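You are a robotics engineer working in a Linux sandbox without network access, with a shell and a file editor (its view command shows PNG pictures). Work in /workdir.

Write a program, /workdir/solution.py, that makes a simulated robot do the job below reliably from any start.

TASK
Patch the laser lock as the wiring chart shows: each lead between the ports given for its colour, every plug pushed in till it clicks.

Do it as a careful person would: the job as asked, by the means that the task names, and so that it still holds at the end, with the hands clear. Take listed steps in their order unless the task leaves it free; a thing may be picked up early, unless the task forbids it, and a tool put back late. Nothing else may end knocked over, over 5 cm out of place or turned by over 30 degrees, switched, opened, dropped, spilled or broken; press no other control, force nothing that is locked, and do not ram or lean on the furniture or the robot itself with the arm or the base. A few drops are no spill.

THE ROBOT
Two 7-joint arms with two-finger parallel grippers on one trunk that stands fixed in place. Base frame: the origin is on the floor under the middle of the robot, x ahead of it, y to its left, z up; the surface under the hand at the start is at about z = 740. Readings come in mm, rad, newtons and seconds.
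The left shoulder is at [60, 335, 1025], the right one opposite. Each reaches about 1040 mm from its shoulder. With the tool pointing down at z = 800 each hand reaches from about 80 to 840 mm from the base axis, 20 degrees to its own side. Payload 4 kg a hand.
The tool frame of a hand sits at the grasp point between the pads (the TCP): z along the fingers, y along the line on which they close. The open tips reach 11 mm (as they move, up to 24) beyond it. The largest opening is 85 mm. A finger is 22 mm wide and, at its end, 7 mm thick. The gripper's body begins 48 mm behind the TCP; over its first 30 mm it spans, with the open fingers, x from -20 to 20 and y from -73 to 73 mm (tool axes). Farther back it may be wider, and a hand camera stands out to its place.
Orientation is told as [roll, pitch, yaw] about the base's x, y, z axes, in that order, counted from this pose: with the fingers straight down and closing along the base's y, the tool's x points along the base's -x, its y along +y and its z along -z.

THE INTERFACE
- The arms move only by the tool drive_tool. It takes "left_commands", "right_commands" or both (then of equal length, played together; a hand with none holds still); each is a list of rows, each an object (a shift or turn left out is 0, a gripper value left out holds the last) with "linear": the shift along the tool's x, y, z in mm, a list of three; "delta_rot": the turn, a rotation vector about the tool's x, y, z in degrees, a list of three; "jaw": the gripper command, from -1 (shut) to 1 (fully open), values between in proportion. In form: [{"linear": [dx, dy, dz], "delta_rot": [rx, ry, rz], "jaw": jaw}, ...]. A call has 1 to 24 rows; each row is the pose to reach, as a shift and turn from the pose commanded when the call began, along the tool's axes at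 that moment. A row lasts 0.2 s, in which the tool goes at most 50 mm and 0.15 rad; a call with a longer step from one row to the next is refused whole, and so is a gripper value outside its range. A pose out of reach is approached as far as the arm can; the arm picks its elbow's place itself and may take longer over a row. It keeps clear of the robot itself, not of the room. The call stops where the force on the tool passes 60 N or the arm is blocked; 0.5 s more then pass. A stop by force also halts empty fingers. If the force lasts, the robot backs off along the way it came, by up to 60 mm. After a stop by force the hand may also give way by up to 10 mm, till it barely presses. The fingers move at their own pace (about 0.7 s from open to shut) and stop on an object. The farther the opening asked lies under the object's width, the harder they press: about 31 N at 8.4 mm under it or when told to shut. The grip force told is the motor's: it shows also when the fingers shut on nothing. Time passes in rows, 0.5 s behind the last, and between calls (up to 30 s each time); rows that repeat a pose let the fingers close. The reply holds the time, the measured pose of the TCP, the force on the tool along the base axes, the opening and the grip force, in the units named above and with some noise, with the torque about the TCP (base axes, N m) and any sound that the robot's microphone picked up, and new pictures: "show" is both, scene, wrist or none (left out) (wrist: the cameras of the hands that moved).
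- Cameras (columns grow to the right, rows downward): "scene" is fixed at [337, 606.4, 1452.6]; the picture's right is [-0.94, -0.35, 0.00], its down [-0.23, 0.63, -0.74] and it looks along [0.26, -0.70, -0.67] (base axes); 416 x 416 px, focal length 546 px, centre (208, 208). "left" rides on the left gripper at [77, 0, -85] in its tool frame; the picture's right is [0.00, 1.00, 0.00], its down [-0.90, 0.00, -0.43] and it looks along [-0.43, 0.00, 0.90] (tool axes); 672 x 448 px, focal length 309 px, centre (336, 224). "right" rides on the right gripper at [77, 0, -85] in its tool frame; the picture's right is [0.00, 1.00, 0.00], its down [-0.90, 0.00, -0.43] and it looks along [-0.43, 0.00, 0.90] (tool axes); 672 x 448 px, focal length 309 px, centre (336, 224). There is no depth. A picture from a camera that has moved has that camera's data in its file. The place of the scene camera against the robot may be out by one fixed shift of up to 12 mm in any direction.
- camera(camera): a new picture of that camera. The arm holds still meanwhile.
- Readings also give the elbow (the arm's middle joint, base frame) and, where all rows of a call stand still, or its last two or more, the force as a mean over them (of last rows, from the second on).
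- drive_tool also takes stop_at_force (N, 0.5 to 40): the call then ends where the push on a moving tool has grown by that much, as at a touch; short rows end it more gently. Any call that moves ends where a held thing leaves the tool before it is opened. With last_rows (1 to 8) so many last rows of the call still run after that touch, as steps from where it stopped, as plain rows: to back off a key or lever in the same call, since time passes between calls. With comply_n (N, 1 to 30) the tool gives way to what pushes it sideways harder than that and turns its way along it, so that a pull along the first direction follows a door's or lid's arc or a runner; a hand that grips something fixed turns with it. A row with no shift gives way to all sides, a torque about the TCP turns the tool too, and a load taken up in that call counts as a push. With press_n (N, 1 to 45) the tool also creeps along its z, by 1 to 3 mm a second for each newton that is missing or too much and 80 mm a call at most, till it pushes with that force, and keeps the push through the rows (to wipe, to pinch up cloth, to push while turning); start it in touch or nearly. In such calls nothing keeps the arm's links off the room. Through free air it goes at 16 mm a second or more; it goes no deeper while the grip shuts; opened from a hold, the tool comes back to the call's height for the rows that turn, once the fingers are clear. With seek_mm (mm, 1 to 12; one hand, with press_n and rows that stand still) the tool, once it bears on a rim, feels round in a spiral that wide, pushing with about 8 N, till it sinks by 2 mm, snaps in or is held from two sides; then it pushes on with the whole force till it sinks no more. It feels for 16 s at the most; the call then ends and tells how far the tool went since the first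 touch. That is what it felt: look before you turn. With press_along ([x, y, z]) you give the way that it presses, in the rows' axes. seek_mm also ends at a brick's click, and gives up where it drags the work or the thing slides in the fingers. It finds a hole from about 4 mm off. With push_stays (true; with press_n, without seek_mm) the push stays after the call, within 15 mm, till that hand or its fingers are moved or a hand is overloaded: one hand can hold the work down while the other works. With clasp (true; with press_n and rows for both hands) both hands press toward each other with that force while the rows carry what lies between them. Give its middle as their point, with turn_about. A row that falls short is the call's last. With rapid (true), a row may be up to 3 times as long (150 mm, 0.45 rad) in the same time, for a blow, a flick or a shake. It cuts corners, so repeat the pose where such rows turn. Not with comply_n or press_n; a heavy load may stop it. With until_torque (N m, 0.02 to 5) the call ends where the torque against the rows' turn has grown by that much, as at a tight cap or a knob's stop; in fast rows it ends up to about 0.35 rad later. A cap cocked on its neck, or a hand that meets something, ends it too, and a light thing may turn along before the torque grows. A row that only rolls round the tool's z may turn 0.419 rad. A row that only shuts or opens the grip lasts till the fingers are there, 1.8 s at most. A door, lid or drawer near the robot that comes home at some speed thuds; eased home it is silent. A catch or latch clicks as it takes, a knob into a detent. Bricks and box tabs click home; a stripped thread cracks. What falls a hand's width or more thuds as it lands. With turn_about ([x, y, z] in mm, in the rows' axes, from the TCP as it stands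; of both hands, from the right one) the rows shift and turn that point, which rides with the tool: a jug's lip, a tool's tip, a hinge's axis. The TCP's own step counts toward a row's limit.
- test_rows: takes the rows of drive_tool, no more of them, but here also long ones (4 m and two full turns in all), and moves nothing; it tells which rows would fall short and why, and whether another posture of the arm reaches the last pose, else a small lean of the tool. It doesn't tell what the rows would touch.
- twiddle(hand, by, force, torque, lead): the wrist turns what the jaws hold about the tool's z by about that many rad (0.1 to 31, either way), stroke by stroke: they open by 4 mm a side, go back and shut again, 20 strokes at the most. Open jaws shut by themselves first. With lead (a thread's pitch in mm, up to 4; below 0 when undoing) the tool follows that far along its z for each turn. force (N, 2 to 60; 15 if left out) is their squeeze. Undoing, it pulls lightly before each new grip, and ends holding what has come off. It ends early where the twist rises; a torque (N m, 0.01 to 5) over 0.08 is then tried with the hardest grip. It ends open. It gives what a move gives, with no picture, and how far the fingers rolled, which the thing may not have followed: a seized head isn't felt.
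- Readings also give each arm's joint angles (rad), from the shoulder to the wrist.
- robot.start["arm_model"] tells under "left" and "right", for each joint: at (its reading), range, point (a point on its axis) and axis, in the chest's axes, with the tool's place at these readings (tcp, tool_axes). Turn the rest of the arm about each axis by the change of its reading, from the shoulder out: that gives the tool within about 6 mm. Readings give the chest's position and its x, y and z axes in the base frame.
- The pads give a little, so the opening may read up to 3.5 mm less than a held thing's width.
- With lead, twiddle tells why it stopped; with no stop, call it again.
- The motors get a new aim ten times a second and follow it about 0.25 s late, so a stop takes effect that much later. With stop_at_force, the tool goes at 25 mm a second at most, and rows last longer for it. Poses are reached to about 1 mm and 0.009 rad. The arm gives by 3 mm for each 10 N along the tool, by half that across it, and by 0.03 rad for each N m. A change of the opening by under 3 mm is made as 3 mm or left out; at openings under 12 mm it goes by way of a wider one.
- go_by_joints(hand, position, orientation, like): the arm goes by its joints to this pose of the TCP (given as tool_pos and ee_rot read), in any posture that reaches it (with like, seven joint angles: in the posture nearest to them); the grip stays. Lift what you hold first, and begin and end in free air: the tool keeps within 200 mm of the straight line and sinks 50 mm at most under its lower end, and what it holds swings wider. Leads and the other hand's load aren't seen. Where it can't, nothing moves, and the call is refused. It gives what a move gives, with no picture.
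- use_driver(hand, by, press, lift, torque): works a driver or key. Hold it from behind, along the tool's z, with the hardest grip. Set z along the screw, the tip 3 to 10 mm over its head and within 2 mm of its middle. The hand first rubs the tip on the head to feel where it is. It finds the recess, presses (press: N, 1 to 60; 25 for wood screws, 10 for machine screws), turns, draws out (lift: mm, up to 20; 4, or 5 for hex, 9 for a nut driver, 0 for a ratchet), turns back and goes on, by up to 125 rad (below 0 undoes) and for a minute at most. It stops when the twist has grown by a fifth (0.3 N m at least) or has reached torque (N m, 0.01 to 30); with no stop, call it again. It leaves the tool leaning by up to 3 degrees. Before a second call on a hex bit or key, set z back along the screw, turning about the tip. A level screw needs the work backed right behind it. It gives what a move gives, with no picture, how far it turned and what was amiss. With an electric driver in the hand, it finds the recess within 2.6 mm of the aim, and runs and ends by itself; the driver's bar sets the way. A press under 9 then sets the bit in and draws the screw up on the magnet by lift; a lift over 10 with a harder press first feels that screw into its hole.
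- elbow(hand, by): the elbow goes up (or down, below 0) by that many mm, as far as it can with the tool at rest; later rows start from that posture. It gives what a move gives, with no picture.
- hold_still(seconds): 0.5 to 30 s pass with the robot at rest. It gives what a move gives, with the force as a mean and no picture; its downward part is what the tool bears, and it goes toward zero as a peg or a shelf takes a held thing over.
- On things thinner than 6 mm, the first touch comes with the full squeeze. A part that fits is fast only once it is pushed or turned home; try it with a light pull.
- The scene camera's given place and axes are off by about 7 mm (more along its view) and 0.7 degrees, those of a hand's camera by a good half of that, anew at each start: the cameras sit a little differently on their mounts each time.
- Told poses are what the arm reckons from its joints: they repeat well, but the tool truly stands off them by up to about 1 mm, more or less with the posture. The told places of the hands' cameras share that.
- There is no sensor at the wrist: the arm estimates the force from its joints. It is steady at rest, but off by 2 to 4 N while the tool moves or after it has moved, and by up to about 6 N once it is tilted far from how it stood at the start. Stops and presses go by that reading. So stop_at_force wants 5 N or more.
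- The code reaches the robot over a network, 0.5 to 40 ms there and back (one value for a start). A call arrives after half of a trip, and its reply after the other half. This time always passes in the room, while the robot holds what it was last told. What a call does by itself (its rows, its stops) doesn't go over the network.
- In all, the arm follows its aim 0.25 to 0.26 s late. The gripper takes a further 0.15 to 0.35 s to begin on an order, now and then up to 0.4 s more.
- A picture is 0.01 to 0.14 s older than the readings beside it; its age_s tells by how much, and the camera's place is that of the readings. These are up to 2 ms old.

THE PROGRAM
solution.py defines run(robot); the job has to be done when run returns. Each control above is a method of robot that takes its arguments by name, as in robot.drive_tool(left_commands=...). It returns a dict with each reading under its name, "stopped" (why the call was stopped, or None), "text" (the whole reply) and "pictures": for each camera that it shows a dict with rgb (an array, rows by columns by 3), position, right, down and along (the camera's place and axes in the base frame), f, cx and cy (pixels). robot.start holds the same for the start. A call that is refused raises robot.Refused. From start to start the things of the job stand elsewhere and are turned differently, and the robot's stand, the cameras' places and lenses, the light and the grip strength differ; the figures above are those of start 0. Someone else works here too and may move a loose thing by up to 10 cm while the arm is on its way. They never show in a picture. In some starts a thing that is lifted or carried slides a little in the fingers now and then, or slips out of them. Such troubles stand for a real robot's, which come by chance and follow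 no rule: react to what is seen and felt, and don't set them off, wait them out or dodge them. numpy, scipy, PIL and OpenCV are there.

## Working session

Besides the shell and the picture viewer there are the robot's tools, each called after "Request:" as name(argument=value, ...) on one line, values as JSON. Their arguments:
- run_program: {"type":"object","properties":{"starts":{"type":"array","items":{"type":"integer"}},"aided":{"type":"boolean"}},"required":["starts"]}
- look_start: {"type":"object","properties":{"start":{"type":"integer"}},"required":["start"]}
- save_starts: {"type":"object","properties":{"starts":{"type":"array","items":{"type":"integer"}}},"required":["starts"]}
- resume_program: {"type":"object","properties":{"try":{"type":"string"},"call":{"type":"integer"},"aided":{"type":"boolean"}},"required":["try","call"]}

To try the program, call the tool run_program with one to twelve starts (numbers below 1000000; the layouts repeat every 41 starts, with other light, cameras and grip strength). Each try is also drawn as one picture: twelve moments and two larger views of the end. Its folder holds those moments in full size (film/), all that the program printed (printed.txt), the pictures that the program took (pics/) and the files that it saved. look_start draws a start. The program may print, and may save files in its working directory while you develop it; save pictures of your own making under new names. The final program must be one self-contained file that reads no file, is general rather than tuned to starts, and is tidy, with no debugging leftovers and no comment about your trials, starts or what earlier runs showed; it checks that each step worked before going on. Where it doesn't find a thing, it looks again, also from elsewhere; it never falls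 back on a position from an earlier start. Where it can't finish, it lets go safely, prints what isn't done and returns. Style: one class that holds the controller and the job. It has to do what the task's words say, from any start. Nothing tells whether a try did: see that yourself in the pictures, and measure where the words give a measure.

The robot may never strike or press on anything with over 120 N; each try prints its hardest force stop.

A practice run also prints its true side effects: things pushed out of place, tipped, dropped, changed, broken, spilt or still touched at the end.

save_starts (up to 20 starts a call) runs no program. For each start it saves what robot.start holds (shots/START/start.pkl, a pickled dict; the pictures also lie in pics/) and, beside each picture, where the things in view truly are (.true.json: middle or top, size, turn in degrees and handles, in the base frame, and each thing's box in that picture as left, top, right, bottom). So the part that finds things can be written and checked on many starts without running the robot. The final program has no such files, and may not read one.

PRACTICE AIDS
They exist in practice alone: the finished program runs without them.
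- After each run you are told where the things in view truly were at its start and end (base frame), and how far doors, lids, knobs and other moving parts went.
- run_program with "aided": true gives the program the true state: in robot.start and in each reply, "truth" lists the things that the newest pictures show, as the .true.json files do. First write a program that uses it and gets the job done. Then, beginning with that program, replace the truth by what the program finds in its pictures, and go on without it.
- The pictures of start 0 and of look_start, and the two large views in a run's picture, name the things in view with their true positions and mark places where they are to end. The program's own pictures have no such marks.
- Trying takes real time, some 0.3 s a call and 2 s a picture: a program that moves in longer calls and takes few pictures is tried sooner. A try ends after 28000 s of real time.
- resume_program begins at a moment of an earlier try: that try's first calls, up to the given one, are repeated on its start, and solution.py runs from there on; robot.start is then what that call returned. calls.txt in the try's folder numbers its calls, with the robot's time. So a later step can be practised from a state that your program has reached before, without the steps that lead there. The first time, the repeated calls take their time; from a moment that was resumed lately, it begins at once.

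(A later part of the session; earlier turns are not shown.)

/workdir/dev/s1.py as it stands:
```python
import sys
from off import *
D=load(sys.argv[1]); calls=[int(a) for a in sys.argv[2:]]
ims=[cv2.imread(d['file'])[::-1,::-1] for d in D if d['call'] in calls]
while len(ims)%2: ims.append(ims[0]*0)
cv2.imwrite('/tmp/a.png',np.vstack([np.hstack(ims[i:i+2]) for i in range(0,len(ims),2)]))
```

Request:
run_program(starts=[0,2,7,8,12,30])

```text
start 0: the program ran to its end; ended at 405 s after 273 calls; force stops 0; side effects: none; picture: runs/012_start0/film.png
truly, at the start (base frame, mm): yellow patch lead middle [331.0, 2.0, 743.0]; yellow plug middle [432.0, 56.0, 746.0], turned -79.0 degrees; yellow plug middle [445.0, -9.0, 746.0], turned -79.0 degrees; blue patch lead middle [350.0, 126.0, 743.0]; blue plug middle [458.0, 162.0, 746.0], turned -89.0 degrees; blue plug middle [460.0, 96.0, 746.0], turned -89.0 degrees; green patch lead middle [308.0, -259.0, 744.0]; green plug middle [401.0, -193.0, 746.0], turned -68.0 degrees; green plug middle [422.0, -255.0, 746.0], turned -71.0 degrees; red patch lead middle [349.0, -185.0, 743.0]; red plug middle [444.0, -116.0, 746.0], turned -70.0 degrees; red plug middle [460.0, -182.0, 746.0], turned -68.0 degrees; lock chassis middle [613.0, -58.0, 790.0], turned -90.0 degrees; heat shield middle [540.0, 385.0, 797.0], turned -90.0 degrees; wiring chart middle [828.0, 26.0, 898.0], turned -89.0 degrees; steel nozzle middle [415.0, 360.0, 762.0], turned -90.0 degrees
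truly, at the end (base frame, mm): yellow patch lead middle [426.0, 33.0, 762.0]; yellow plug middle [531.0, -35.0, 781.0], turned -90.0 degrees; blue patch lead middle [424.0, 31.0, 764.0]; blue plug middle [531.0, 57.0, 783.0], turned -89.0 degrees; blue plug middle [531.0, 11.0, 782.0], turned -89.0 degrees; green patch lead middle [425.0, -127.0, 762.0]; green plug middle [531.0, -81.0, 782.0], turned -90.0 degrees; green plug middle [532.0, -173.0, 782.0], turned -90.0 degrees; red patch lead middle [425.0, -172.0, 761.0]; red plug middle [532.0, -127.0, 782.0], turned -90.0 degrees; red plug middle [532.0, -219.0, 782.0], turned -90.0 degrees; coil spacer middle [580.0, -437.0, 779.0], turned -90.0 degrees; trap coil middle [450.0, -480.0, 749.0], turned -86.0 degrees; coil spacer middle [580.0, -485.0, 779.0], turned -90.0 degrees; coil spacer middle [580.0, -533.0, 779.0], turned -90.0 degrees; spacer stand middle [580.0, -485.0, 751.0], turned -90.0 degrees
8 filled; t 404.7 ; notes 1

start 2: the program ran to its end; ended at 404 s after 274 calls; force stops 0; side effects: none; picture: runs/012_start2/film.png
truly, at the start (base frame, mm): yellow patch lead middle [353.0, 84.0, 743.0]; yellow plug middle [464.0, 112.0, 746.0], turned -93.0 degrees; yellow plug middle [461.0, 46.0, 746.0], turned -93.0 degrees; blue patch lead middle [249.0, 161.0, 741.0]; blue plug middle [358.0, 195.0, 746.0], turned -90.0 degrees; blue plug middle [359.0, 130.0, 746.0], turned -90.0 degrees; green patch lead middle [300.0, -99.0, 743.0]; green plug middle [389.0, -28.0, 747.0], turned -67.0 degrees; green plug middle [414.0, -89.0, 746.0], turned -68.0 degrees; red patch lead middle [380.0, -20.0, 743.0]; red plug middle [492.0, 1.0, 746.0], turned -97.0 degrees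; red plug middle [485.0, -65.0, 746.0], turned -97.0 degrees; heat shield middle [540.0, 485.0, 797.0], turned -90.0 degrees; steel nozzle middle [415.0, 460.0, 762.0], turned -90.0 degrees; lock chassis middle [626.0, 31.0, 790.0], turned -90.0 degrees; nozzle gasket middle [395.0, 540.0, 759.0], turned -90.0 degrees
truly, at the end (base frame, mm): yellow patch lead middle [507.0, 104.0, 829.0]; yellow plug middle [543.0, 54.0, 782.0], turned -90.0 degrees; blue patch lead middle [436.0, 118.0, 763.0]; blue plug middle [543.0, 145.0, 783.0], turned -90.0 degrees; blue plug middle [543.0, 99.0, 782.0], turned -89.0 degrees; green patch lead middle [438.0, -55.0, 762.0]; green plug middle [543.0, 7.0, 782.0], turned -89.0 degrees; green plug middle [543.0, -85.0, 781.0], turned -89.0 degrees; red patch lead middle [438.0, -72.0, 763.0]; red plug middle [543.0, -39.0, 782.0], turned -90.0 degrees; red plug middle [544.0, -130.0, 782.0], turned -90.0 degrees; heat shield middle [540.0, 485.0, 797.0], turned -90.0 degrees; steel nozzle middle [415.0, 460.0, 762.0], turned -90.0 degrees; trap coil middle [450.0, -380.0, 749.0], turned -86.0 degrees; coil spacer middle [580.0, -385.0, 779.0], turned -90.0 degrees; coil spacer middle [580.0, -433.0, 779.0], turned -90.0 degrees
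8 filled; t 403.8 ; notes 0

start 7: the program ran to its end; ended at 421 s after 267 calls; force stops 0; side effects: none; picture: runs/012_start7/film.png
truly, at the start (base frame, mm): yellow patch lead middle [313.0, 85.0, 744.0]; yellow plug middle [429.0, 93.0, 746.0], turned -101.0 degrees; yellow plug middle [412.0, 30.0, 747.0], turned -108.0 degrees; blue patch lead middle [323.0, 272.0, 743.0]; blue plug middle [437.0, 273.0, 746.0], turned -106.0 degrees; blue plug middle [419.0, 210.0, 746.0], turned -106.0 degrees; green patch lead middle [349.0, -322.0, 743.0]; green plug middle [436.0, -247.0, 746.0], turned -66.0 degrees; green plug middle [463.0, -308.0, 746.0], turned -66.0 degrees; red patch lead middle [331.0, 12.0, 743.0]; red plug middle [436.0, -33.0, 746.0], turned -131.0 degrees; red plug middle [394.0, -84.0, 746.0], turned -130.0 degrees; lock chassis middle [576.0, -5.0, 790.0], turned -91.0 degrees; coil spacer middle [530.0, -387.0, 779.0], turned -90.0 degrees; heat shield middle [490.0, 435.0, 797.0], turned -90.0 degrees; steel nozzle middle [365.0, 410.0, 762.0], turned -90.0 degrees
truly, at the end (base frame, mm): yellow patch lead middle [390.0, 87.0, 762.0]; yellow plug middle [495.0, 157.0, 781.0], turned -91.0 degrees; yellow plug middle [494.0, 19.0, 782.0], turned -91.0 degrees; blue patch lead middle [388.0, 93.0, 761.0]; blue plug middle [495.0, 111.0, 782.0], turned -91.0 degrees; blue plug middle [495.0, 65.0, 782.0], turned -91.0 degrees; green patch lead middle [386.0, -71.0, 762.0]; green plug middle [493.0, -27.0, 782.0], turned -90.0 degrees; green plug middle [492.0, -119.0, 782.0], turned -91.0 degrees; red patch lead middle [386.0, -120.0, 762.0]; red plug middle [493.0, -73.0, 782.0], turned -91.0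 degrees; red plug middle [492.0, -165.0, 782.0], turned -91.0 degrees; heat shield middle [490.0, 435.0, 797.0], turned -90.0 degrees; coil spacer middle [530.0, -387.0, 779.0], turned -90.0 degrees; coil spacer middle [530.0, -435.0, 779.0], turned -90.0 degrees; coil spacer middle [530.0, -483.0, 779.0], turned -90.0 degrees
8 filled; t 421.0 ; notes 0

start 8: the program ran to its end; ended at 433 s after 271 calls; force stops 0; side effects: none; picture: runs/012_start8/film.png
truly, at the start (base frame, mm): yellow patch lead middle [343.0, -11.0, 743.0]; yellow plug middle [444.0, 43.0, 746.0], turned -78.0 degrees; yellow plug middle [457.0, -21.0, 746.0], turned -78.0 degrees; blue patch lead middle [458.0, 275.0, 743.0]; blue plug middle [572.0, 273.0, 746.0], turned -107.0 degrees; blue plug middle [552.0, 210.0, 746.0], turned -107.0 degrees; green patch lead middle [369.0, -330.0, 743.0]; green plug middle [460.0, -261.0, 746.0], turned -70.0 degrees; green plug middle [483.0, -323.0, 746.0], turned -70.0 degrees; red patch lead middle [358.0, -183.0, 743.0]; red plug middle [458.0, -128.0, 746.0], turned -78.0 degrees; red plug middle [472.0, -193.0, 746.0], turned -78.0 degrees; coil spacer middle [580.0, -437.0, 779.0], turned -90.0 degrees; coil spacer middle [580.0, -485.0, 779.0], turned -90.0 degrees; trap coil middle [450.0, -479.0, 749.0], turned -86.0 degrees; coil spacer middle [580.0, -533.0, 779.0], turned -90.0 degrees
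truly, at the end (base frame, mm): yellow patch lead middle [442.0, -9.0, 761.0]; yellow plug middle [549.0, 54.0, 782.0], turned -92.0 degrees; yellow plug middle [544.0, -83.0, 782.0], turned -93.0 degrees; blue patch lead middle [439.0, -9.0, 763.0]; blue plug middle [547.0, 9.0, 782.0], turned -92.0 degrees; blue plug middle [546.0, -37.0, 782.0], turned -92.0 degrees; green patch lead middle [435.0, -173.0, 767.0]; green plug middle [542.0, -129.0, 783.0], turned -92.0 degrees; green plug middle [539.0, -221.0, 782.0], turned -92.0 degrees; red patch lead middle [433.0, -215.0, 760.0]; red plug middle [541.0, -175.0, 781.0], turned -92.0 degrees; red plug middle [537.0, -267.0, 782.0], turned -93.0 degrees; heat shield middle [540.0, 385.0, 797.0], turned -90.0 degrees; steel nozzle middle [415.0, 360.0, 762.0], turned -90.0 degrees; coil spacer middle [580.0, -437.0, 779.0], turned -90.0 degrees; gasket peg middle [395.0, 440.0, 751.0], turned -90.0 degrees
8 filled; t 432.8 ; notes 0

start 12: the program ran to its end; ended at 384 s after 258 calls; force stops 0; side effects: none; picture: runs/012_start12/film.png
truly, at the start (base frame, mm): yellow patch lead middle [417.0, 135.0, 743.0]; yellow plug middle [531.0, 149.0, 746.0], turned -97.0 degrees; yellow plug middle [520.0, 85.0, 746.0], turned -101.0 degrees; blue patch lead middle [371.0, 232.0, 743.0]; blue plug middle [473.0, 296.0, 746.0], turned -66.0 degrees; blue plug middle [478.0, 233.0, 746.0], turned -74.0 degrees; green patch lead middle [343.0, -72.0, 744.0]; green plug middle [457.0, -47.0, 746.0], turned -88.0 degrees; green plug middle [447.0, -111.0, 746.0], turned -93.0 degrees; red patch lead middle [416.0, -50.0, 743.0]; red plug middle [513.0, 11.0, 746.0], turned -76.0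 degrees; red plug middle [531.0, -53.0, 746.0], turned -75.0 degrees; heat shield middle [590.0, 485.0, 797.0], turned -90.0 degrees; steel nozzle middle [465.0, 460.0, 762.0], turned -90.0 degrees; lock chassis middle [672.0, 38.0, 790.0], turned -88.0 degrees; coil spacer middle [630.0, -337.0, 779.0], turned -90.0 degrees
truly, at the end (base frame, mm): yellow patch lead middle [483.0, 126.0, 761.0]; yellow plug middle [585.0, 197.0, 782.0], turned -88.0 degrees; yellow plug middle [589.0, 59.0, 782.0], turned -89.0 degrees; blue patch lead middle [480.0, 123.0, 763.0]; blue plug middle [587.0, 151.0, 782.0], turned -89.0 degrees; blue plug middle [588.0, 105.0, 782.0], turned -88.0 degrees; green patch lead middle [488.0, -53.0, 763.0]; green plug middle [591.0, 13.0, 783.0], turned -89.0 degrees; green plug middle [593.0, -80.0, 782.0], turned -87.0 degrees; red patch lead middle [487.0, -70.0, 764.0]; red plug middle [592.0, -33.0, 782.0], turned -88.0 degrees; red plug middle [595.0, -125.0, 782.0], turned -89.0 degrees; steel nozzle middle [465.0, 460.0, 762.0], turned -90.0 degrees; heat shield middle [590.0, 485.0, 797.0], turned -90.0 degrees; trap coil middle [500.0, -380.0, 749.0], turned -86.0 degrees; coil spacer middle [630.0, -385.0, 779.0], turned -90.0 degrees
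8 filled; t 384.0 ; notes 0

start 30: the program ran to its end; ended at 471 s after 291 calls; force stops 0; side effects: none; picture: runs/012_start30/film.png
truly, at the start (base frame, mm): yellow patch lead middle [335.0, 117.0, 743.0]; yellow plug middle [437.0, 169.0, 746.0], turned -79.0 degrees; yellow plug middle [449.0, 105.0, 746.0], turned -79.0 degrees; blue patch lead middle [469.0, 379.0, 743.0]; blue plug middle [571.0, 432.0, 746.0], turned -79.0 degrees; blue plug middle [583.0, 367.0, 746.0], turned -79.0 degrees; green patch lead middle [365.0, -128.0, 744.0]; green plug middle [480.0, -125.0, 746.0], turned -106.0 degrees; green plug middle [462.0, -189.0, 746.0], turned -107.0 degrees; red patch lead middle [360.0, -49.0, 744.0]; red plug middle [448.0, 24.0, 746.0], turned -66.0 degrees; red plug middle [474.0, -36.0, 746.0], turned -72.0 degrees; heat shield middle [540.0, 535.0, 797.0], turned -90.0 degrees; coil spacer middle [580.0, -287.0, 779.0], turned -90.0 degrees; steel nozzle middle [415.0, 510.0, 762.0], turned -90.0 degrees; lock chassis middle [626.0, 60.0, 790.0], turned -88.0 degrees
truly, at the end (base frame, mm): yellow patch lead middle [437.0, 149.0, 761.0]; yellow plug middle [540.0, 219.0, 782.0], turned -88.0 degrees; yellow plug middle [544.0, 81.0, 781.0], turned -89.0 degrees; blue patch lead middle [444.0, 122.0, 775.0]; blue plug middle [540.0, 173.0, 782.0], turned -88.0 degrees; blue plug middle [542.0, 127.0, 783.0], turned 96.0 degrees; green patch lead middle [445.0, -19.0, 776.0]; green plug middle [545.0, 35.0, 782.0], turned -87.0 degrees; green plug middle [548.0, -57.0, 782.0], turned -88.0 degrees; red patch lead middle [446.0, -43.0, 774.0]; red plug middle [546.0, -11.0, 781.0], turned -88.0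 degrees; red plug middle [549.0, -102.0, 782.0], turned 90.0 degrees; heat shield middle [540.0, 535.0, 797.0], turned -90.0 degrees; coil spacer middle [580.0, -383.0, 779.0], turned -90.0 degrees; coil spacer middle [580.0, -335.0, 779.0], turned -90.0 degrees; trap coil middle [450.0, -330.0, 749.0], turned -86.0 degrees
8 filled; t 470.8 ; notes 1
```

```bash
cd /workdir; python3 dev/sum.py 012
```

```text
== 012_start0
 WIRING ok
 #29 r[457, -185] y21 s1.00 c0.00 ->8r H(-5,22,-12) H(-6,23,-10) F13 adv9 ok
 #57 r[443, -114] y15 s1.00 c0.00 ->6r H(-6,22,-11) H(-6,23,-8) F21 adv9 ok
 #85 g[399, -190] y16 s1.00 c0.00 ->5r H(-5,22,-13) H(-6,22,-10) F16 adv8 ok
 #112 g[425, -250] y-29 s1.00 c0.02 ->7r H(-5,21,-12) H(-6,22,-12) F16 adv8 ok
 #139 y[443, -9] y11 s1.00 c0.00 ->4r H(-6,20,-11) STOP#151 !#151 the plug could not be carried on.
 #155 y[448, -5] y14 s1.00 c0.00 ->4r H(-6,20,-11) H(-6,21,-11) F27 adv12 ok
 #185 b[457, 97] y1 s1.00 c0.00 ->3l H(-6,22,-8) H(-6,23,-8) F18 adv9 ok
 #214 y[429, 55] y14 s1.00 c0.00 ->1l H(-5,20,-10) H(-5,20,-11) F22 adv8 ok
 #242 b[457, 160] y36 s1.00 c0.00 ->2l H(-5,21,-10) H(-6,21,-9) F14 adv9 ok G1:-0.0 G2:-0.5 G3:0.1 G4:0.8 G5:0.8 G6:0.6 G7:0.3 G8:0.5
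== 012_start12
 WIRING ok
 #29 y[527, 148] y-6 s1.00 c0.00 ->1l H(-5,19,-13) H(-5,19,-12) F18 adv8 ok
 #56 y[516, 83] y-11 s1.00 c0.00 ->4l H(-5,19,-12) H(-6,20,-11) F18 adv8 ok
 #84 b[474, 232] y17 s1.00 c0.00 ->3l H(-5,21,-12) H(-6,22,-8) F14 adv9 ok
 #111 b[473, 291] y51 s1.00 c0.00 ->2l H(-6,21,-11) H(-6,22,-9) F14 adv8 ok
 #138 g[443, -113] y-3 s1.00 c0.00 ->7r H(-5,23,-11) H(-6,24,-8) F25 adv10 ok
 #168 r[528, -53] y15 s1.00 c0.01 ->8r H(-5,22,-12) H(-5,23,-10) F21 adv9 ok
 #197 r[510, 12] y19 s1.00 c0.00 ->6r H(-6,22,-11) H(-6,23,-9) F13 adv9 ok
 #224 g[467, -41] y59 s1.00 c0.11 ->5r H(-5,23,-14) H(-5,24,-10) F26 adv8 ok G1:0.4 G2:0.4 G3:0.6 G4:0.6 G5:-0.3 G6:0.3 G7:0.3 G8:0.1
== 012_start2
 WIRING ok
 #29 y[463, 110] y-2 s1.00 c0.00 ->1l H(-5,22,-12) H(-6,23,-10) F19 adv9 ok
 #57 y[461, 46] y-26 s1.00 c0.00 ->4l H(-5,22,-11) H(-5,23,-11) F13 adv8 ok
 #83 r[484, -66] y-7 s1.00 c0.00 ->8r H(-6,22,-11) H(-6,22,-11) F20 adv8 ok
 #112 g[411, -91] y22 s1.00 c0.00 ->7r H(-5,23,-12) H(-6,22,-10) F11 adv7 ok
 #140 r[497, 5] y28 s1.00 c0.00 ->6r H(-6,22,-10) H(-6,22,-11) F11 adv8 ok
 #166 g[418, -44] y42 s1.00 c0.14 ->5r H(-6,22,-13) H(-8,23,-9) F22 adv9 ok
 #205 b[356, 128] y0 s0.90 c0.01 ->3l H(-6,24,-10) H(-6,24,-8) F22 adv10 ok
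 #242 b[360, 205] y63 s1.00 c0.00 ->2l H(-6,23,-12) H(-8,24,-9) F20 adv9 ok G1:None G2:-0.1 G3:0.4 G4:0.5 G5:1.0 G6:1.3 G7:2.4 G8:1.3
== 012_start30
 WIRING ok
 #29 y[434, 172] y14 s1.00 c0.00 ->1l H(-6,19,-11) H(-6,20,-9) F16 adv9 ok
 #57 b[569, 435] y11 s1.00 c0.00 ->2l H(-5,20,-9) STOP#69 !#69 the plug could not be carried on.
 #73 y[450, 105] y-21 s1.00 c0.00 ->4l H(-6,19,-12) H(-7,20,-11) F20 adv9 ok
 #101 b[572, 437] y12 s1.00 c0.00 ->2l H(-6,20,-10) H(-6,21,-8) F15 adv8 ok
 #129 r[447, 25] y24 s1.00 c0.00 ->6l H(-7,21,-10) H(-7,21,-5) F23 adv10 ok
 #159 g[478, -124] y-15 s1.00 c0.00 ->5r H(-4,22,-12) H(-5,22,-9) F14 adv8 ok
 #187 g[463, -185] y-45 s1.00 c0.02 ->7r H(-5,22,-12) H(-6,22,-10) F14 adv9 ok
 #214 r[483, -26] y-45 s0.85 c0.11 ->8r H(-4,20,-17) H(-3,20,-18) F23 adv10 ok
 #248 b[578, 354] y13 s1.00 c0.00 ->3l TUG STOP#253
 #260 b[446, 341] y55 s1.00 c0.00 ->3l H(-6,21,-10) H(-6,21,-8) F18 adv9 ok G1:0.7 G2:1.5 G3:-0.3 G4:0.6 G5:0.2 G6:0.4 G7:0.5 G8:-0.0
== 012_start7
 WIRING ok
 #29 b[416, 212] y-16 s1.00 c0.00 ->3l H(-5,20,-10) H(-5,21,-9) F19 adv9 ok
 #58 y[409, 32] y-18 s1.00 c0.00 ->4l H(-5,18,-14) H(-5,19,-12) F18 adv8 ok
 #86 r[390, -82] y-40 s1.00 c0.00 ->8r H(-5,21,-12) H(-6,21,-11) F18 adv8 ok
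 #114 r[444, -36] y7 s1.00 c0.00 ->6r H(-6,20,-10) H(-6,21,-7) F21 adv9 ok
 #142 g[435, -248] y23 s1.00 c0.00 ->5r H(-5,21,-12) H(-5,21,-10) F18 adv8 ok
 #169 b[440, 268] y37 s1.00 c0.00 ->2l H(-5,20,-11) H(-5,20,-9) F19 adv9 ok
 #197 y[428, 94] y20 s1.00 c0.03 ->1l H(-6,20,-12) H(-5,19,-11) F20 adv8 ok
 #225 g[463, -298] y-53 s0.99 c0.17 ->7r TUG STOP#231
 #238 g[414, -269] y-57 s1.00 c0.00 ->7r H(-6,21,-12) H(-6,20,-11) F18 adv8 ok G1:1.1 G2:0.4 G3:0.5 G4:0.4 G5:0.7 G6:0.6 G7:0.3 G8:0.4
== 012_start8
 WIRING ok
 #29 y[441, 45] y12 s1.00 c0.00 ->1l H(-5,21,-12) H(-5,21,-11) F22 adv8 ok
 #57 y[457, -23] y-7 s1.00 c0.00 ->4l H(-6,20,-12) H(-6,20,-12) F19 adv8 ok
 #85 b[550, 214] y-17 s1.00 c0.01 ->3l H(-6,22,-11) H(-7,22,-8) F23 adv9 ok
 #114 g[480, -323] y20 s1.00 c0.00 ->7r H(-6,21,-11) H(-6,22,-10) F18 adv10 ok
 #143 r[471, -193] y12 s1.00 c0.00 ->8r H(-6,22,-10) H(-6,22,-9) F13 adv10 ok
 #170 r[457, -128] y18 s1.00 c0.00 ->6r H(-6,22,-10) H(-6,23,-9) F21 adv10 ok
 #199 b[565, 254] y55 s1.00 c0.39 ->2l H(-5,21,-10) H(-4,22,-9) F14 adv9 ok
 #229 g[493, -238] y-44 s0.84 c0.08 ->5r TUG STOP#235
 #242 g[459, -206] y-47 s1.00 c0.05 ->5r H(-6,22,-10) H(-7,22,-10) F10 adv8 ok G1:0.4 G2:0.2 G3:0.4 G4:0.4 G5:0.3 G6:0.3 G7:-0.1 G8:-0.0
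```

View /workdir/runs/012_start2/film.png

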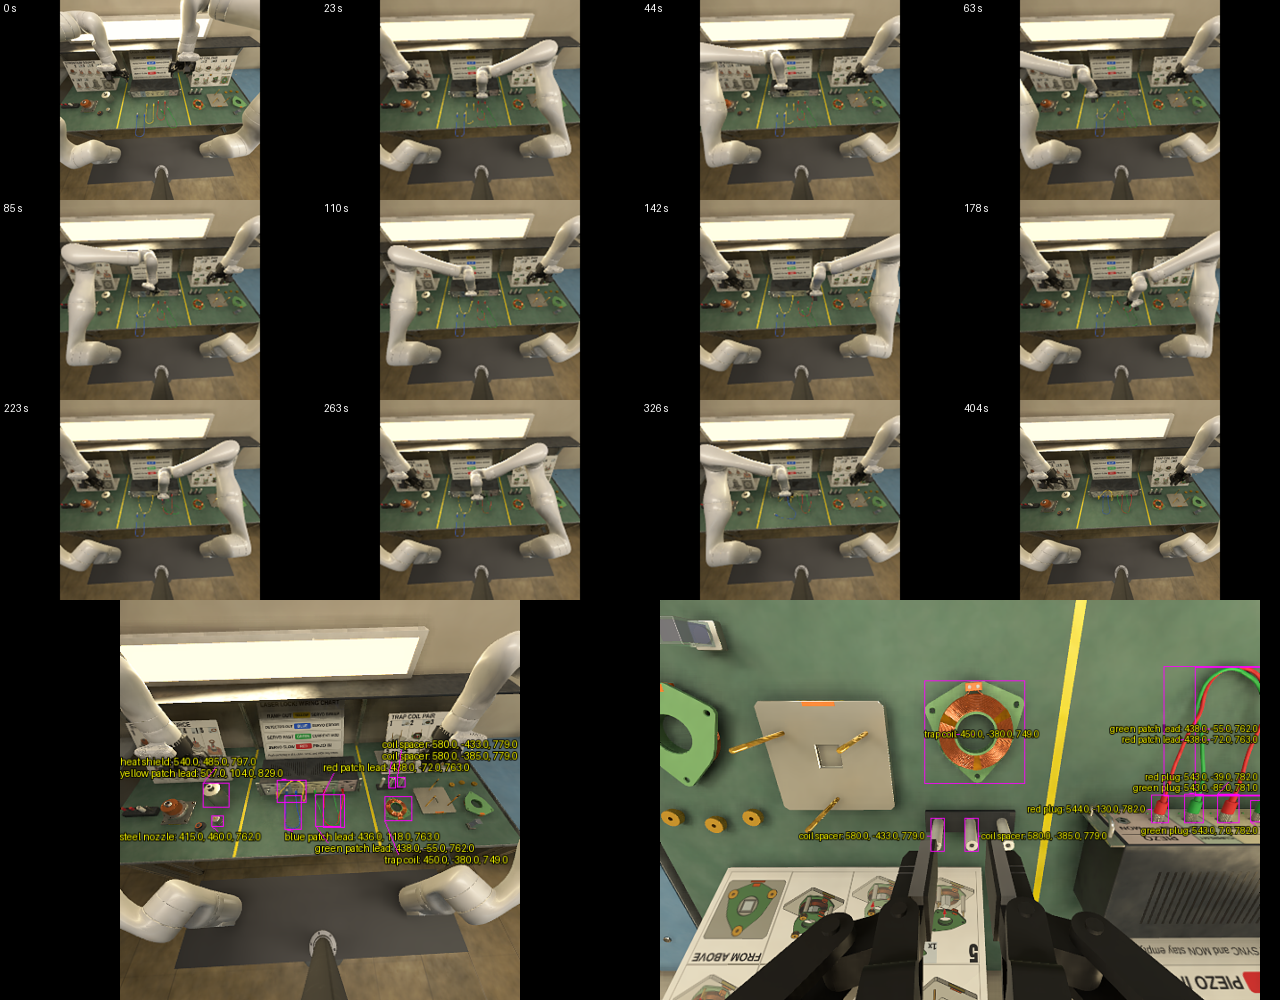

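```bash
cd /workdir; grep LOOK runs/012_start2/log.txt | tail -12 | tr -s ' ' | tr '\n' ' '; cd dev; python3 s1.py 012_start2 $(grep LOOK ../runs/012_start2/log.txt | sed 's/.*#//; s/ .*//' | tail -8 | sed -n '2p;3p;4p;5p;6p;7p')
```

```text
 #217 LOOK pick  #221 LOOK insert  #235 LOOK survey  #237 LOOK survey  #240 LOOK survey  #242 LOOK survey  #245 LOOK sight_plug  #250 LOOK pick  #254 LOOK pick  #258 LOOK insert  #271 LOOK inspect  #273 LOOK inspect 
```

View /tmp/a.png

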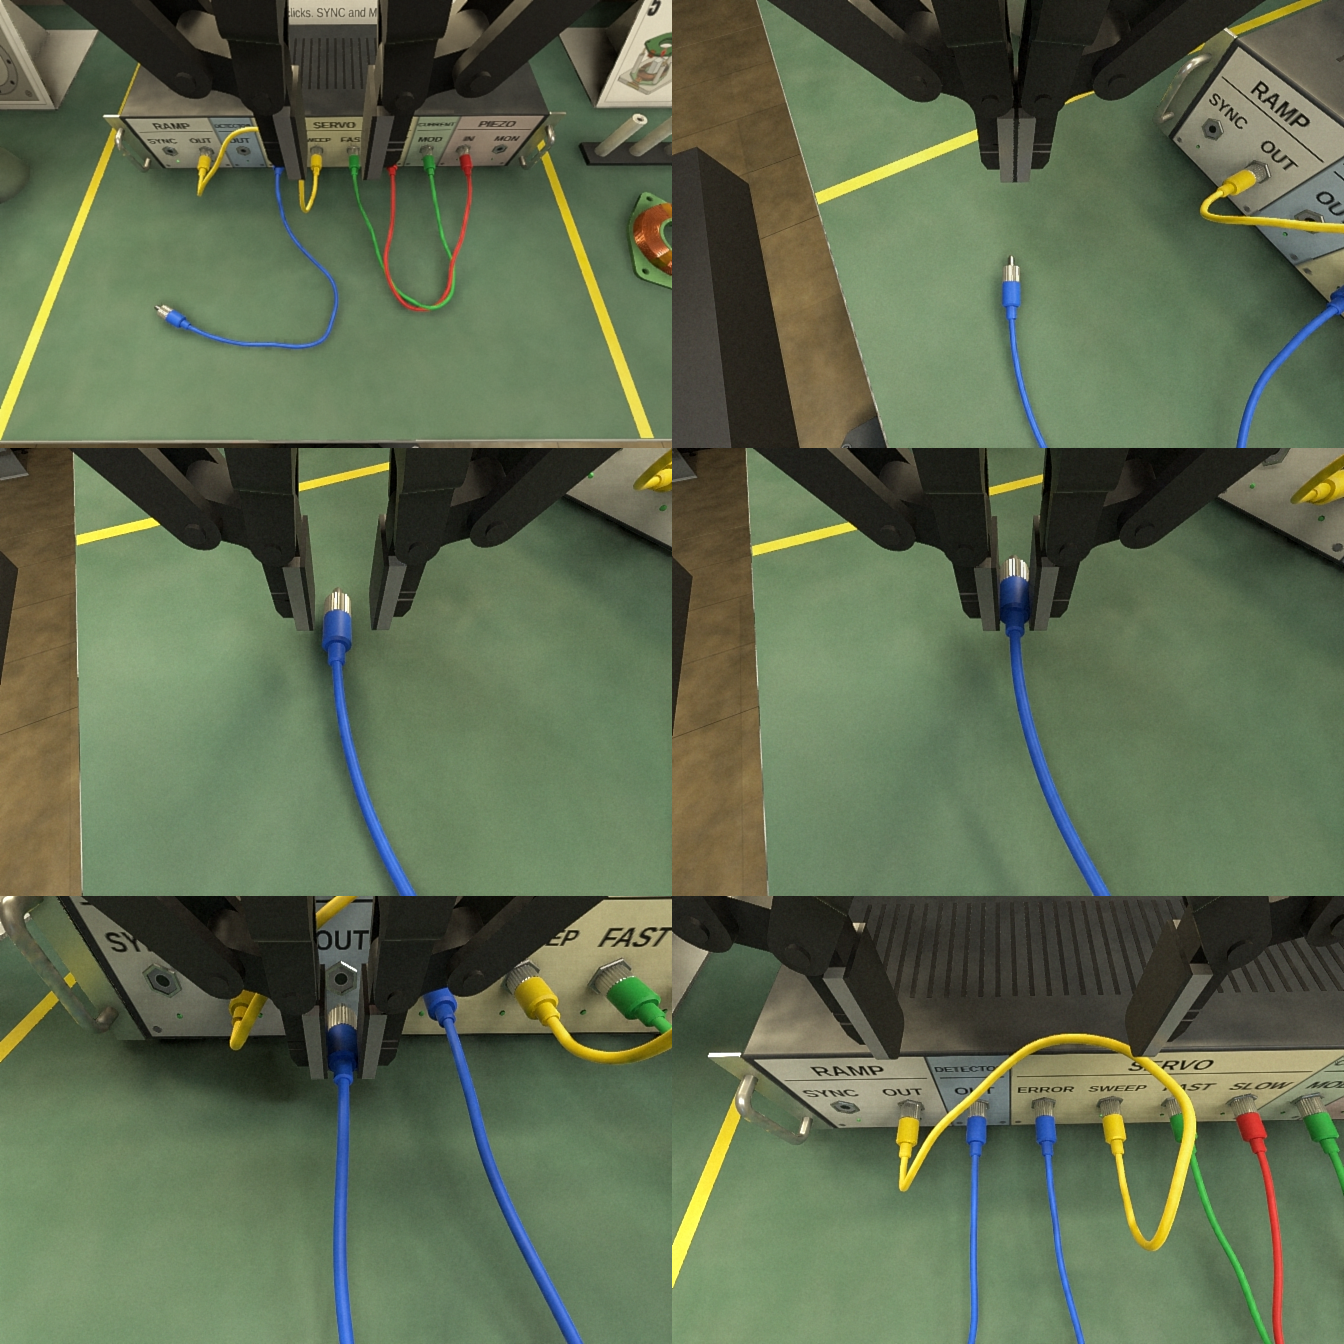

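```bash
cd /workdir; sed -n '/#205 /,/#224 /p' runs/012_start2/log.txt | sed 's/ q\[[^]]*\]//' | cut -c1-170; cd dev; python3 s1.py 012_start2 $(grep LOOK ../runs/012_start2/log.txt | sed 's/.*#//; s/ .*//' | awk '$1>205 && $1<=221')
```

```text
      #205 LOOK survey
   seen blue [355.8 194.4 746.5] yaw 1 pitch 0.1 score 1.00 0.000 
   seen blue [356.1 128.4 746.5] yaw 0 pitch -0.0 score 0.90 0.007 
CHOOSE blue [356.1 128.4 746.5] yaw 0 pitch -0.0 score 0.90 0.007  3 left #205
      #206 go_by r t298.0 p[449.9, -400.2, 1029.7] r[-0.1  0.1  0. ] F[ 1.3 -0.2  1.8] w22.8 head pan, tilt: [-0.035, 0.988]
      #207 drive l t300.5 p[381.3, 127.5, 889.7] r[0.  0.1 0.3] F[0.5 0.1 0.8] w0.0 head pan, tilt: [-0.035, 0.988]
      #208 LOOK sight_plug
      #209 drive l t302.0 p[349.0, 127.6, 890.6] r[ 0.2 -9.7  1. ] F[0.1 0.3 1.9] w0.0 head pan, tilt: [-0.035, 0.988]
      #210 drive l t303.3 p[348.7, 127.5, 814.3] r[ 0.2 -9.6  1. ] F[ 1.1 -0.3  0.6] w0.0 head pan, tilt: [-0.035, 0.988]
      #211 drive l t305.0 p[348.4, 127.5, 784.1] r[ -0.2 -10.1   1.1] F[ 0.5 -0.5  1.1] w0.0 head pan, tilt: [-0.035, 0.988]
      #212 drive l t306.7 p[348.4, 127.5, 784.1] r[ -0.2 -10.    1.1] F[ 0.4 -0.4  1.1] w22.8 head pan, tilt: [-0.035, 0.988]
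      #213 LOOK pick
      #214 drive l t308.6 p[349.4, 128.3, 765.8] r[ -0.2 -10.    1. ] F[ 0.8 -1.6  0.2] w22.8 head pan, tilt: [-0.035, 0.988]
      #215 drive l t310.1 p[349.4, 128.3, 765.9] r[ -0.2 -10.    1. ] F[ 0.8 -1.6  0.3] w12.8 head pan, tilt: [-0.035, 0.988]
      #216 drive l t312.0 p[349.4, 127.8, 791.3] r[ -0.2 -10.    1.1] F[0.8 0.9 0.7] w12.8 head pan, tilt: [-0.035, 0.988]
      #217 LOOK pick
  HELD [-5.5 -1.1 23.8] tilt -9.9 prior [-4.5  0.  23.1] blue [359.  126.8 768.8] yaw 1 pitch 0.1 score 0.90 0.000 
      #218 drive l t314.6 p[350.5, 128.2, 841.1] r[ -0.3 -10.    1.1] F[-0.1  0.   0.7] w12.8 head pan, tilt: [-0.035, 0.988]
      #219 drive l t321.1 p[496.5, 98.9, 840.3] r[ -0.2 -10.1   1.1] F[-0.7 -0.2  1.3] w12.8 head pan, tilt: [-0.035, 0.988]
      #220 drive l t323.7 p[496.9, 99.6, 802.1] r[ -0.3 -10.1   1. ] F[ 0.2  0.1 -0.4] w12.8 head pan, tilt: [-0.035, 0.988]
      #221 LOOK insert
  HELD [-6.  -1.2 24.4] tilt -8.0 prior [-5.5 -1.1 23.8] blue [507.1  98.4 779.2] yaw 1 pitch 2.0 score 0.70 0.000 
      #222 drive l t325.6 p[519.5, 99.5, 803.0] r[-0.1 -7.9  0.5] F[ 1.  -0.8  1. ] w12.8 head pan, tilt: [-0.035, 0.988]
  PUSH
      #223 drive l t327.3 p[525.2, 99.7, 803.3] r[-0.1 -7.9  0.5] F[ 1.4 -1.7  0.8] w12.8 head pan, tilt: [-0.035, 0.988]
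      #224 drive l t328.6 p[526.9, 98.8, 803.2] r[-0.1 -7.7  0.5] F[-1.9 -0.7  1.7] w12.8 head pan, tilt: [-0.035, 0.988]
```

View /tmp/a.png

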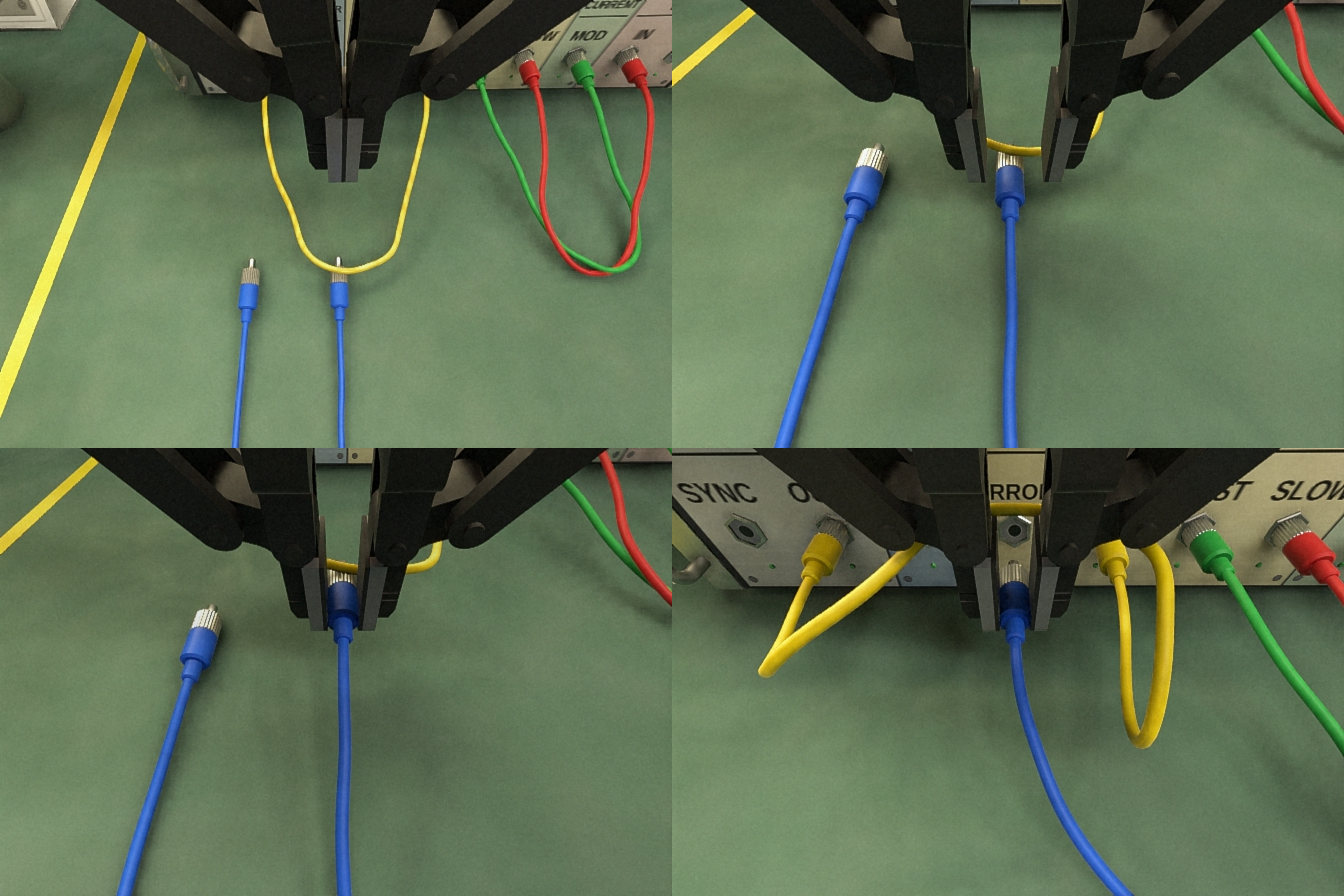

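```bash
cd /workdir; f() { sed -n "/#$2 /,/#$3 /p" runs/$1/log.txt | sed 's/ q\[[^]]*\]//; s/the commanded.*//' | cut -c1-190; }; f 012_start0 150 153; f 012_start30 68 71; f 012_start0 167 181
```

```text
      #150 LOOK pick
  HELD [-5.6  0.8 20.3] tilt -10.9 prior [-5.1  0.  19.9] yellow [442.6  -8.1 772.2] yaw 12 pitch -0.9 score 1.00 0.000 
      #151 drive r t223.3 p[434.1, -11.0, 835.1] r[  0.  -10.   11.5] F[-0.5  0.4  1.7] w0.0 stopped in row 2 (right hand): the held thing left the tool; 
PRINT Trying again: the plug could not be carried on.
      #152 drive r t225.1 p[434.2, -11.1, 835.2] r[  0.  -10.   11.5] F[-0.2  0.3  1.6] w22.9
      #153 drive r t226.2 p[434.0, -11.4, 890.2] r[  0.1 -10.   11.5] F[-0.2  0.8  0.2] w22.9
      #68 LOOK pick
  HELD [-5.2  0.8 20.4] tilt -9.1 prior [-4.2  0.  19.7] blue [569.9 434.6 772.3] yaw 11 pitch 1.0 score 1.00 0.000 
      #69 drive l t113.1 p[562.1, 431.6, 820.9] r[ -0.3 -10.2  11. ] F[-0.7 -0.9  1.6] w0.0 stopped in row 2 (left hand): the held thing left the tool; 
PRINT Trying again: the plug could not be carried on.
      #70 drive l t114.8 p[562.1, 431.8, 820.7] r[ -0.3 -10.1  11.1] F[-0.9 -1.1  1.5] w22.8
      #71 drive l t116.0 p[561.6, 431.5, 890.7] r[ -0.3 -10.2  11.1] F[ 0.5 -0.7  0.5] w22.8
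      #167 drive r t244.5 p[439.9, -7.1, 837.0] r[ 0.  -9.9 13.3] F[ 0.   0.1 -0.7] w12.9
      #168 drive r t247.1 p[484.2, -35.6, 837.3] r[ -0.1 -11.1   0.3] F[-0.3  0.3  1.1] w12.9
      #169 drive r t249.7 p[483.0, -35.8, 801.6] r[  0.1 -11.5   0.3] F[-0.2 -0.9  0.7] w12.9
      #170 LOOK insert
  HELD [-5.7  0.9 20.6] tilt -10.8 prior [-5.5  1.1 20.3] yellow [492.7 -34.8 782.6] yaw 1 pitch 0.7 score 0.70 0.000 
      #171 drive r t251.7 p[506.3, -36.0, 801.6] r[ -0.1 -11.1  -0.1] F[-1.4 -1.   0.5] w12.9
  PUSH
      #172 drive r t253.2 p[511.1, -35.2, 802.2] r[ -0.1 -11.1  -0.1] F[-3.4 -0.2  1. ] w13.3
      #173 drive r t254.6 p[512.6, -35.1, 802.3] r[ -0.2 -10.9  -0.1] F[-5.6 -0.4  0.9] w12.9
      #174 drive r t255.9 p[513.4, -35.1, 802.4] r[ -0.2 -10.6  -0.1] F[-9.5 -0.8  1.4] w12.9
      #175 drive r t257.2 p[514.5, -35.0, 802.4] r[ -0.4 -10.5  -0.1] F[-12.8  -3.1   3.5] w12.9
      #176 drive r t258.6 p[515.2, -35.2, 801.7] r[ -0.4 -10.1   0. ] F[-17.7  -4.2   4.4] w12.9
      #177 drive r t259.9 p[516.4, -34.9, 801.1] r[-0.4 -9.6  0.2] F[-20.3  -4.    3.6] w12.9
      #178 drive r t261.2 p[517.2, -35.0, 800.9] r[-0.5 -9.3  0.3] F[-24.1  -5.    3.9] w12.9
      #179 drive r t262.6 p[518.0, -35.2, 800.7] r[-0.4 -8.9  0.5] F[-27.1  -4.3   2.9] w12.9
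      #180 drive r t263.9 p[523.6, -35.3, 800.6] r[-0.3 -9.2  0.5] F[-21.8  -2.9   1.8] w12.9 heard: snap
      #181 drive r t265.5 p[523.3, -35.2, 800.3] r[ -0.1 -10.5   0. ] F[-2.4  0.8 -0.2] w12.9
```

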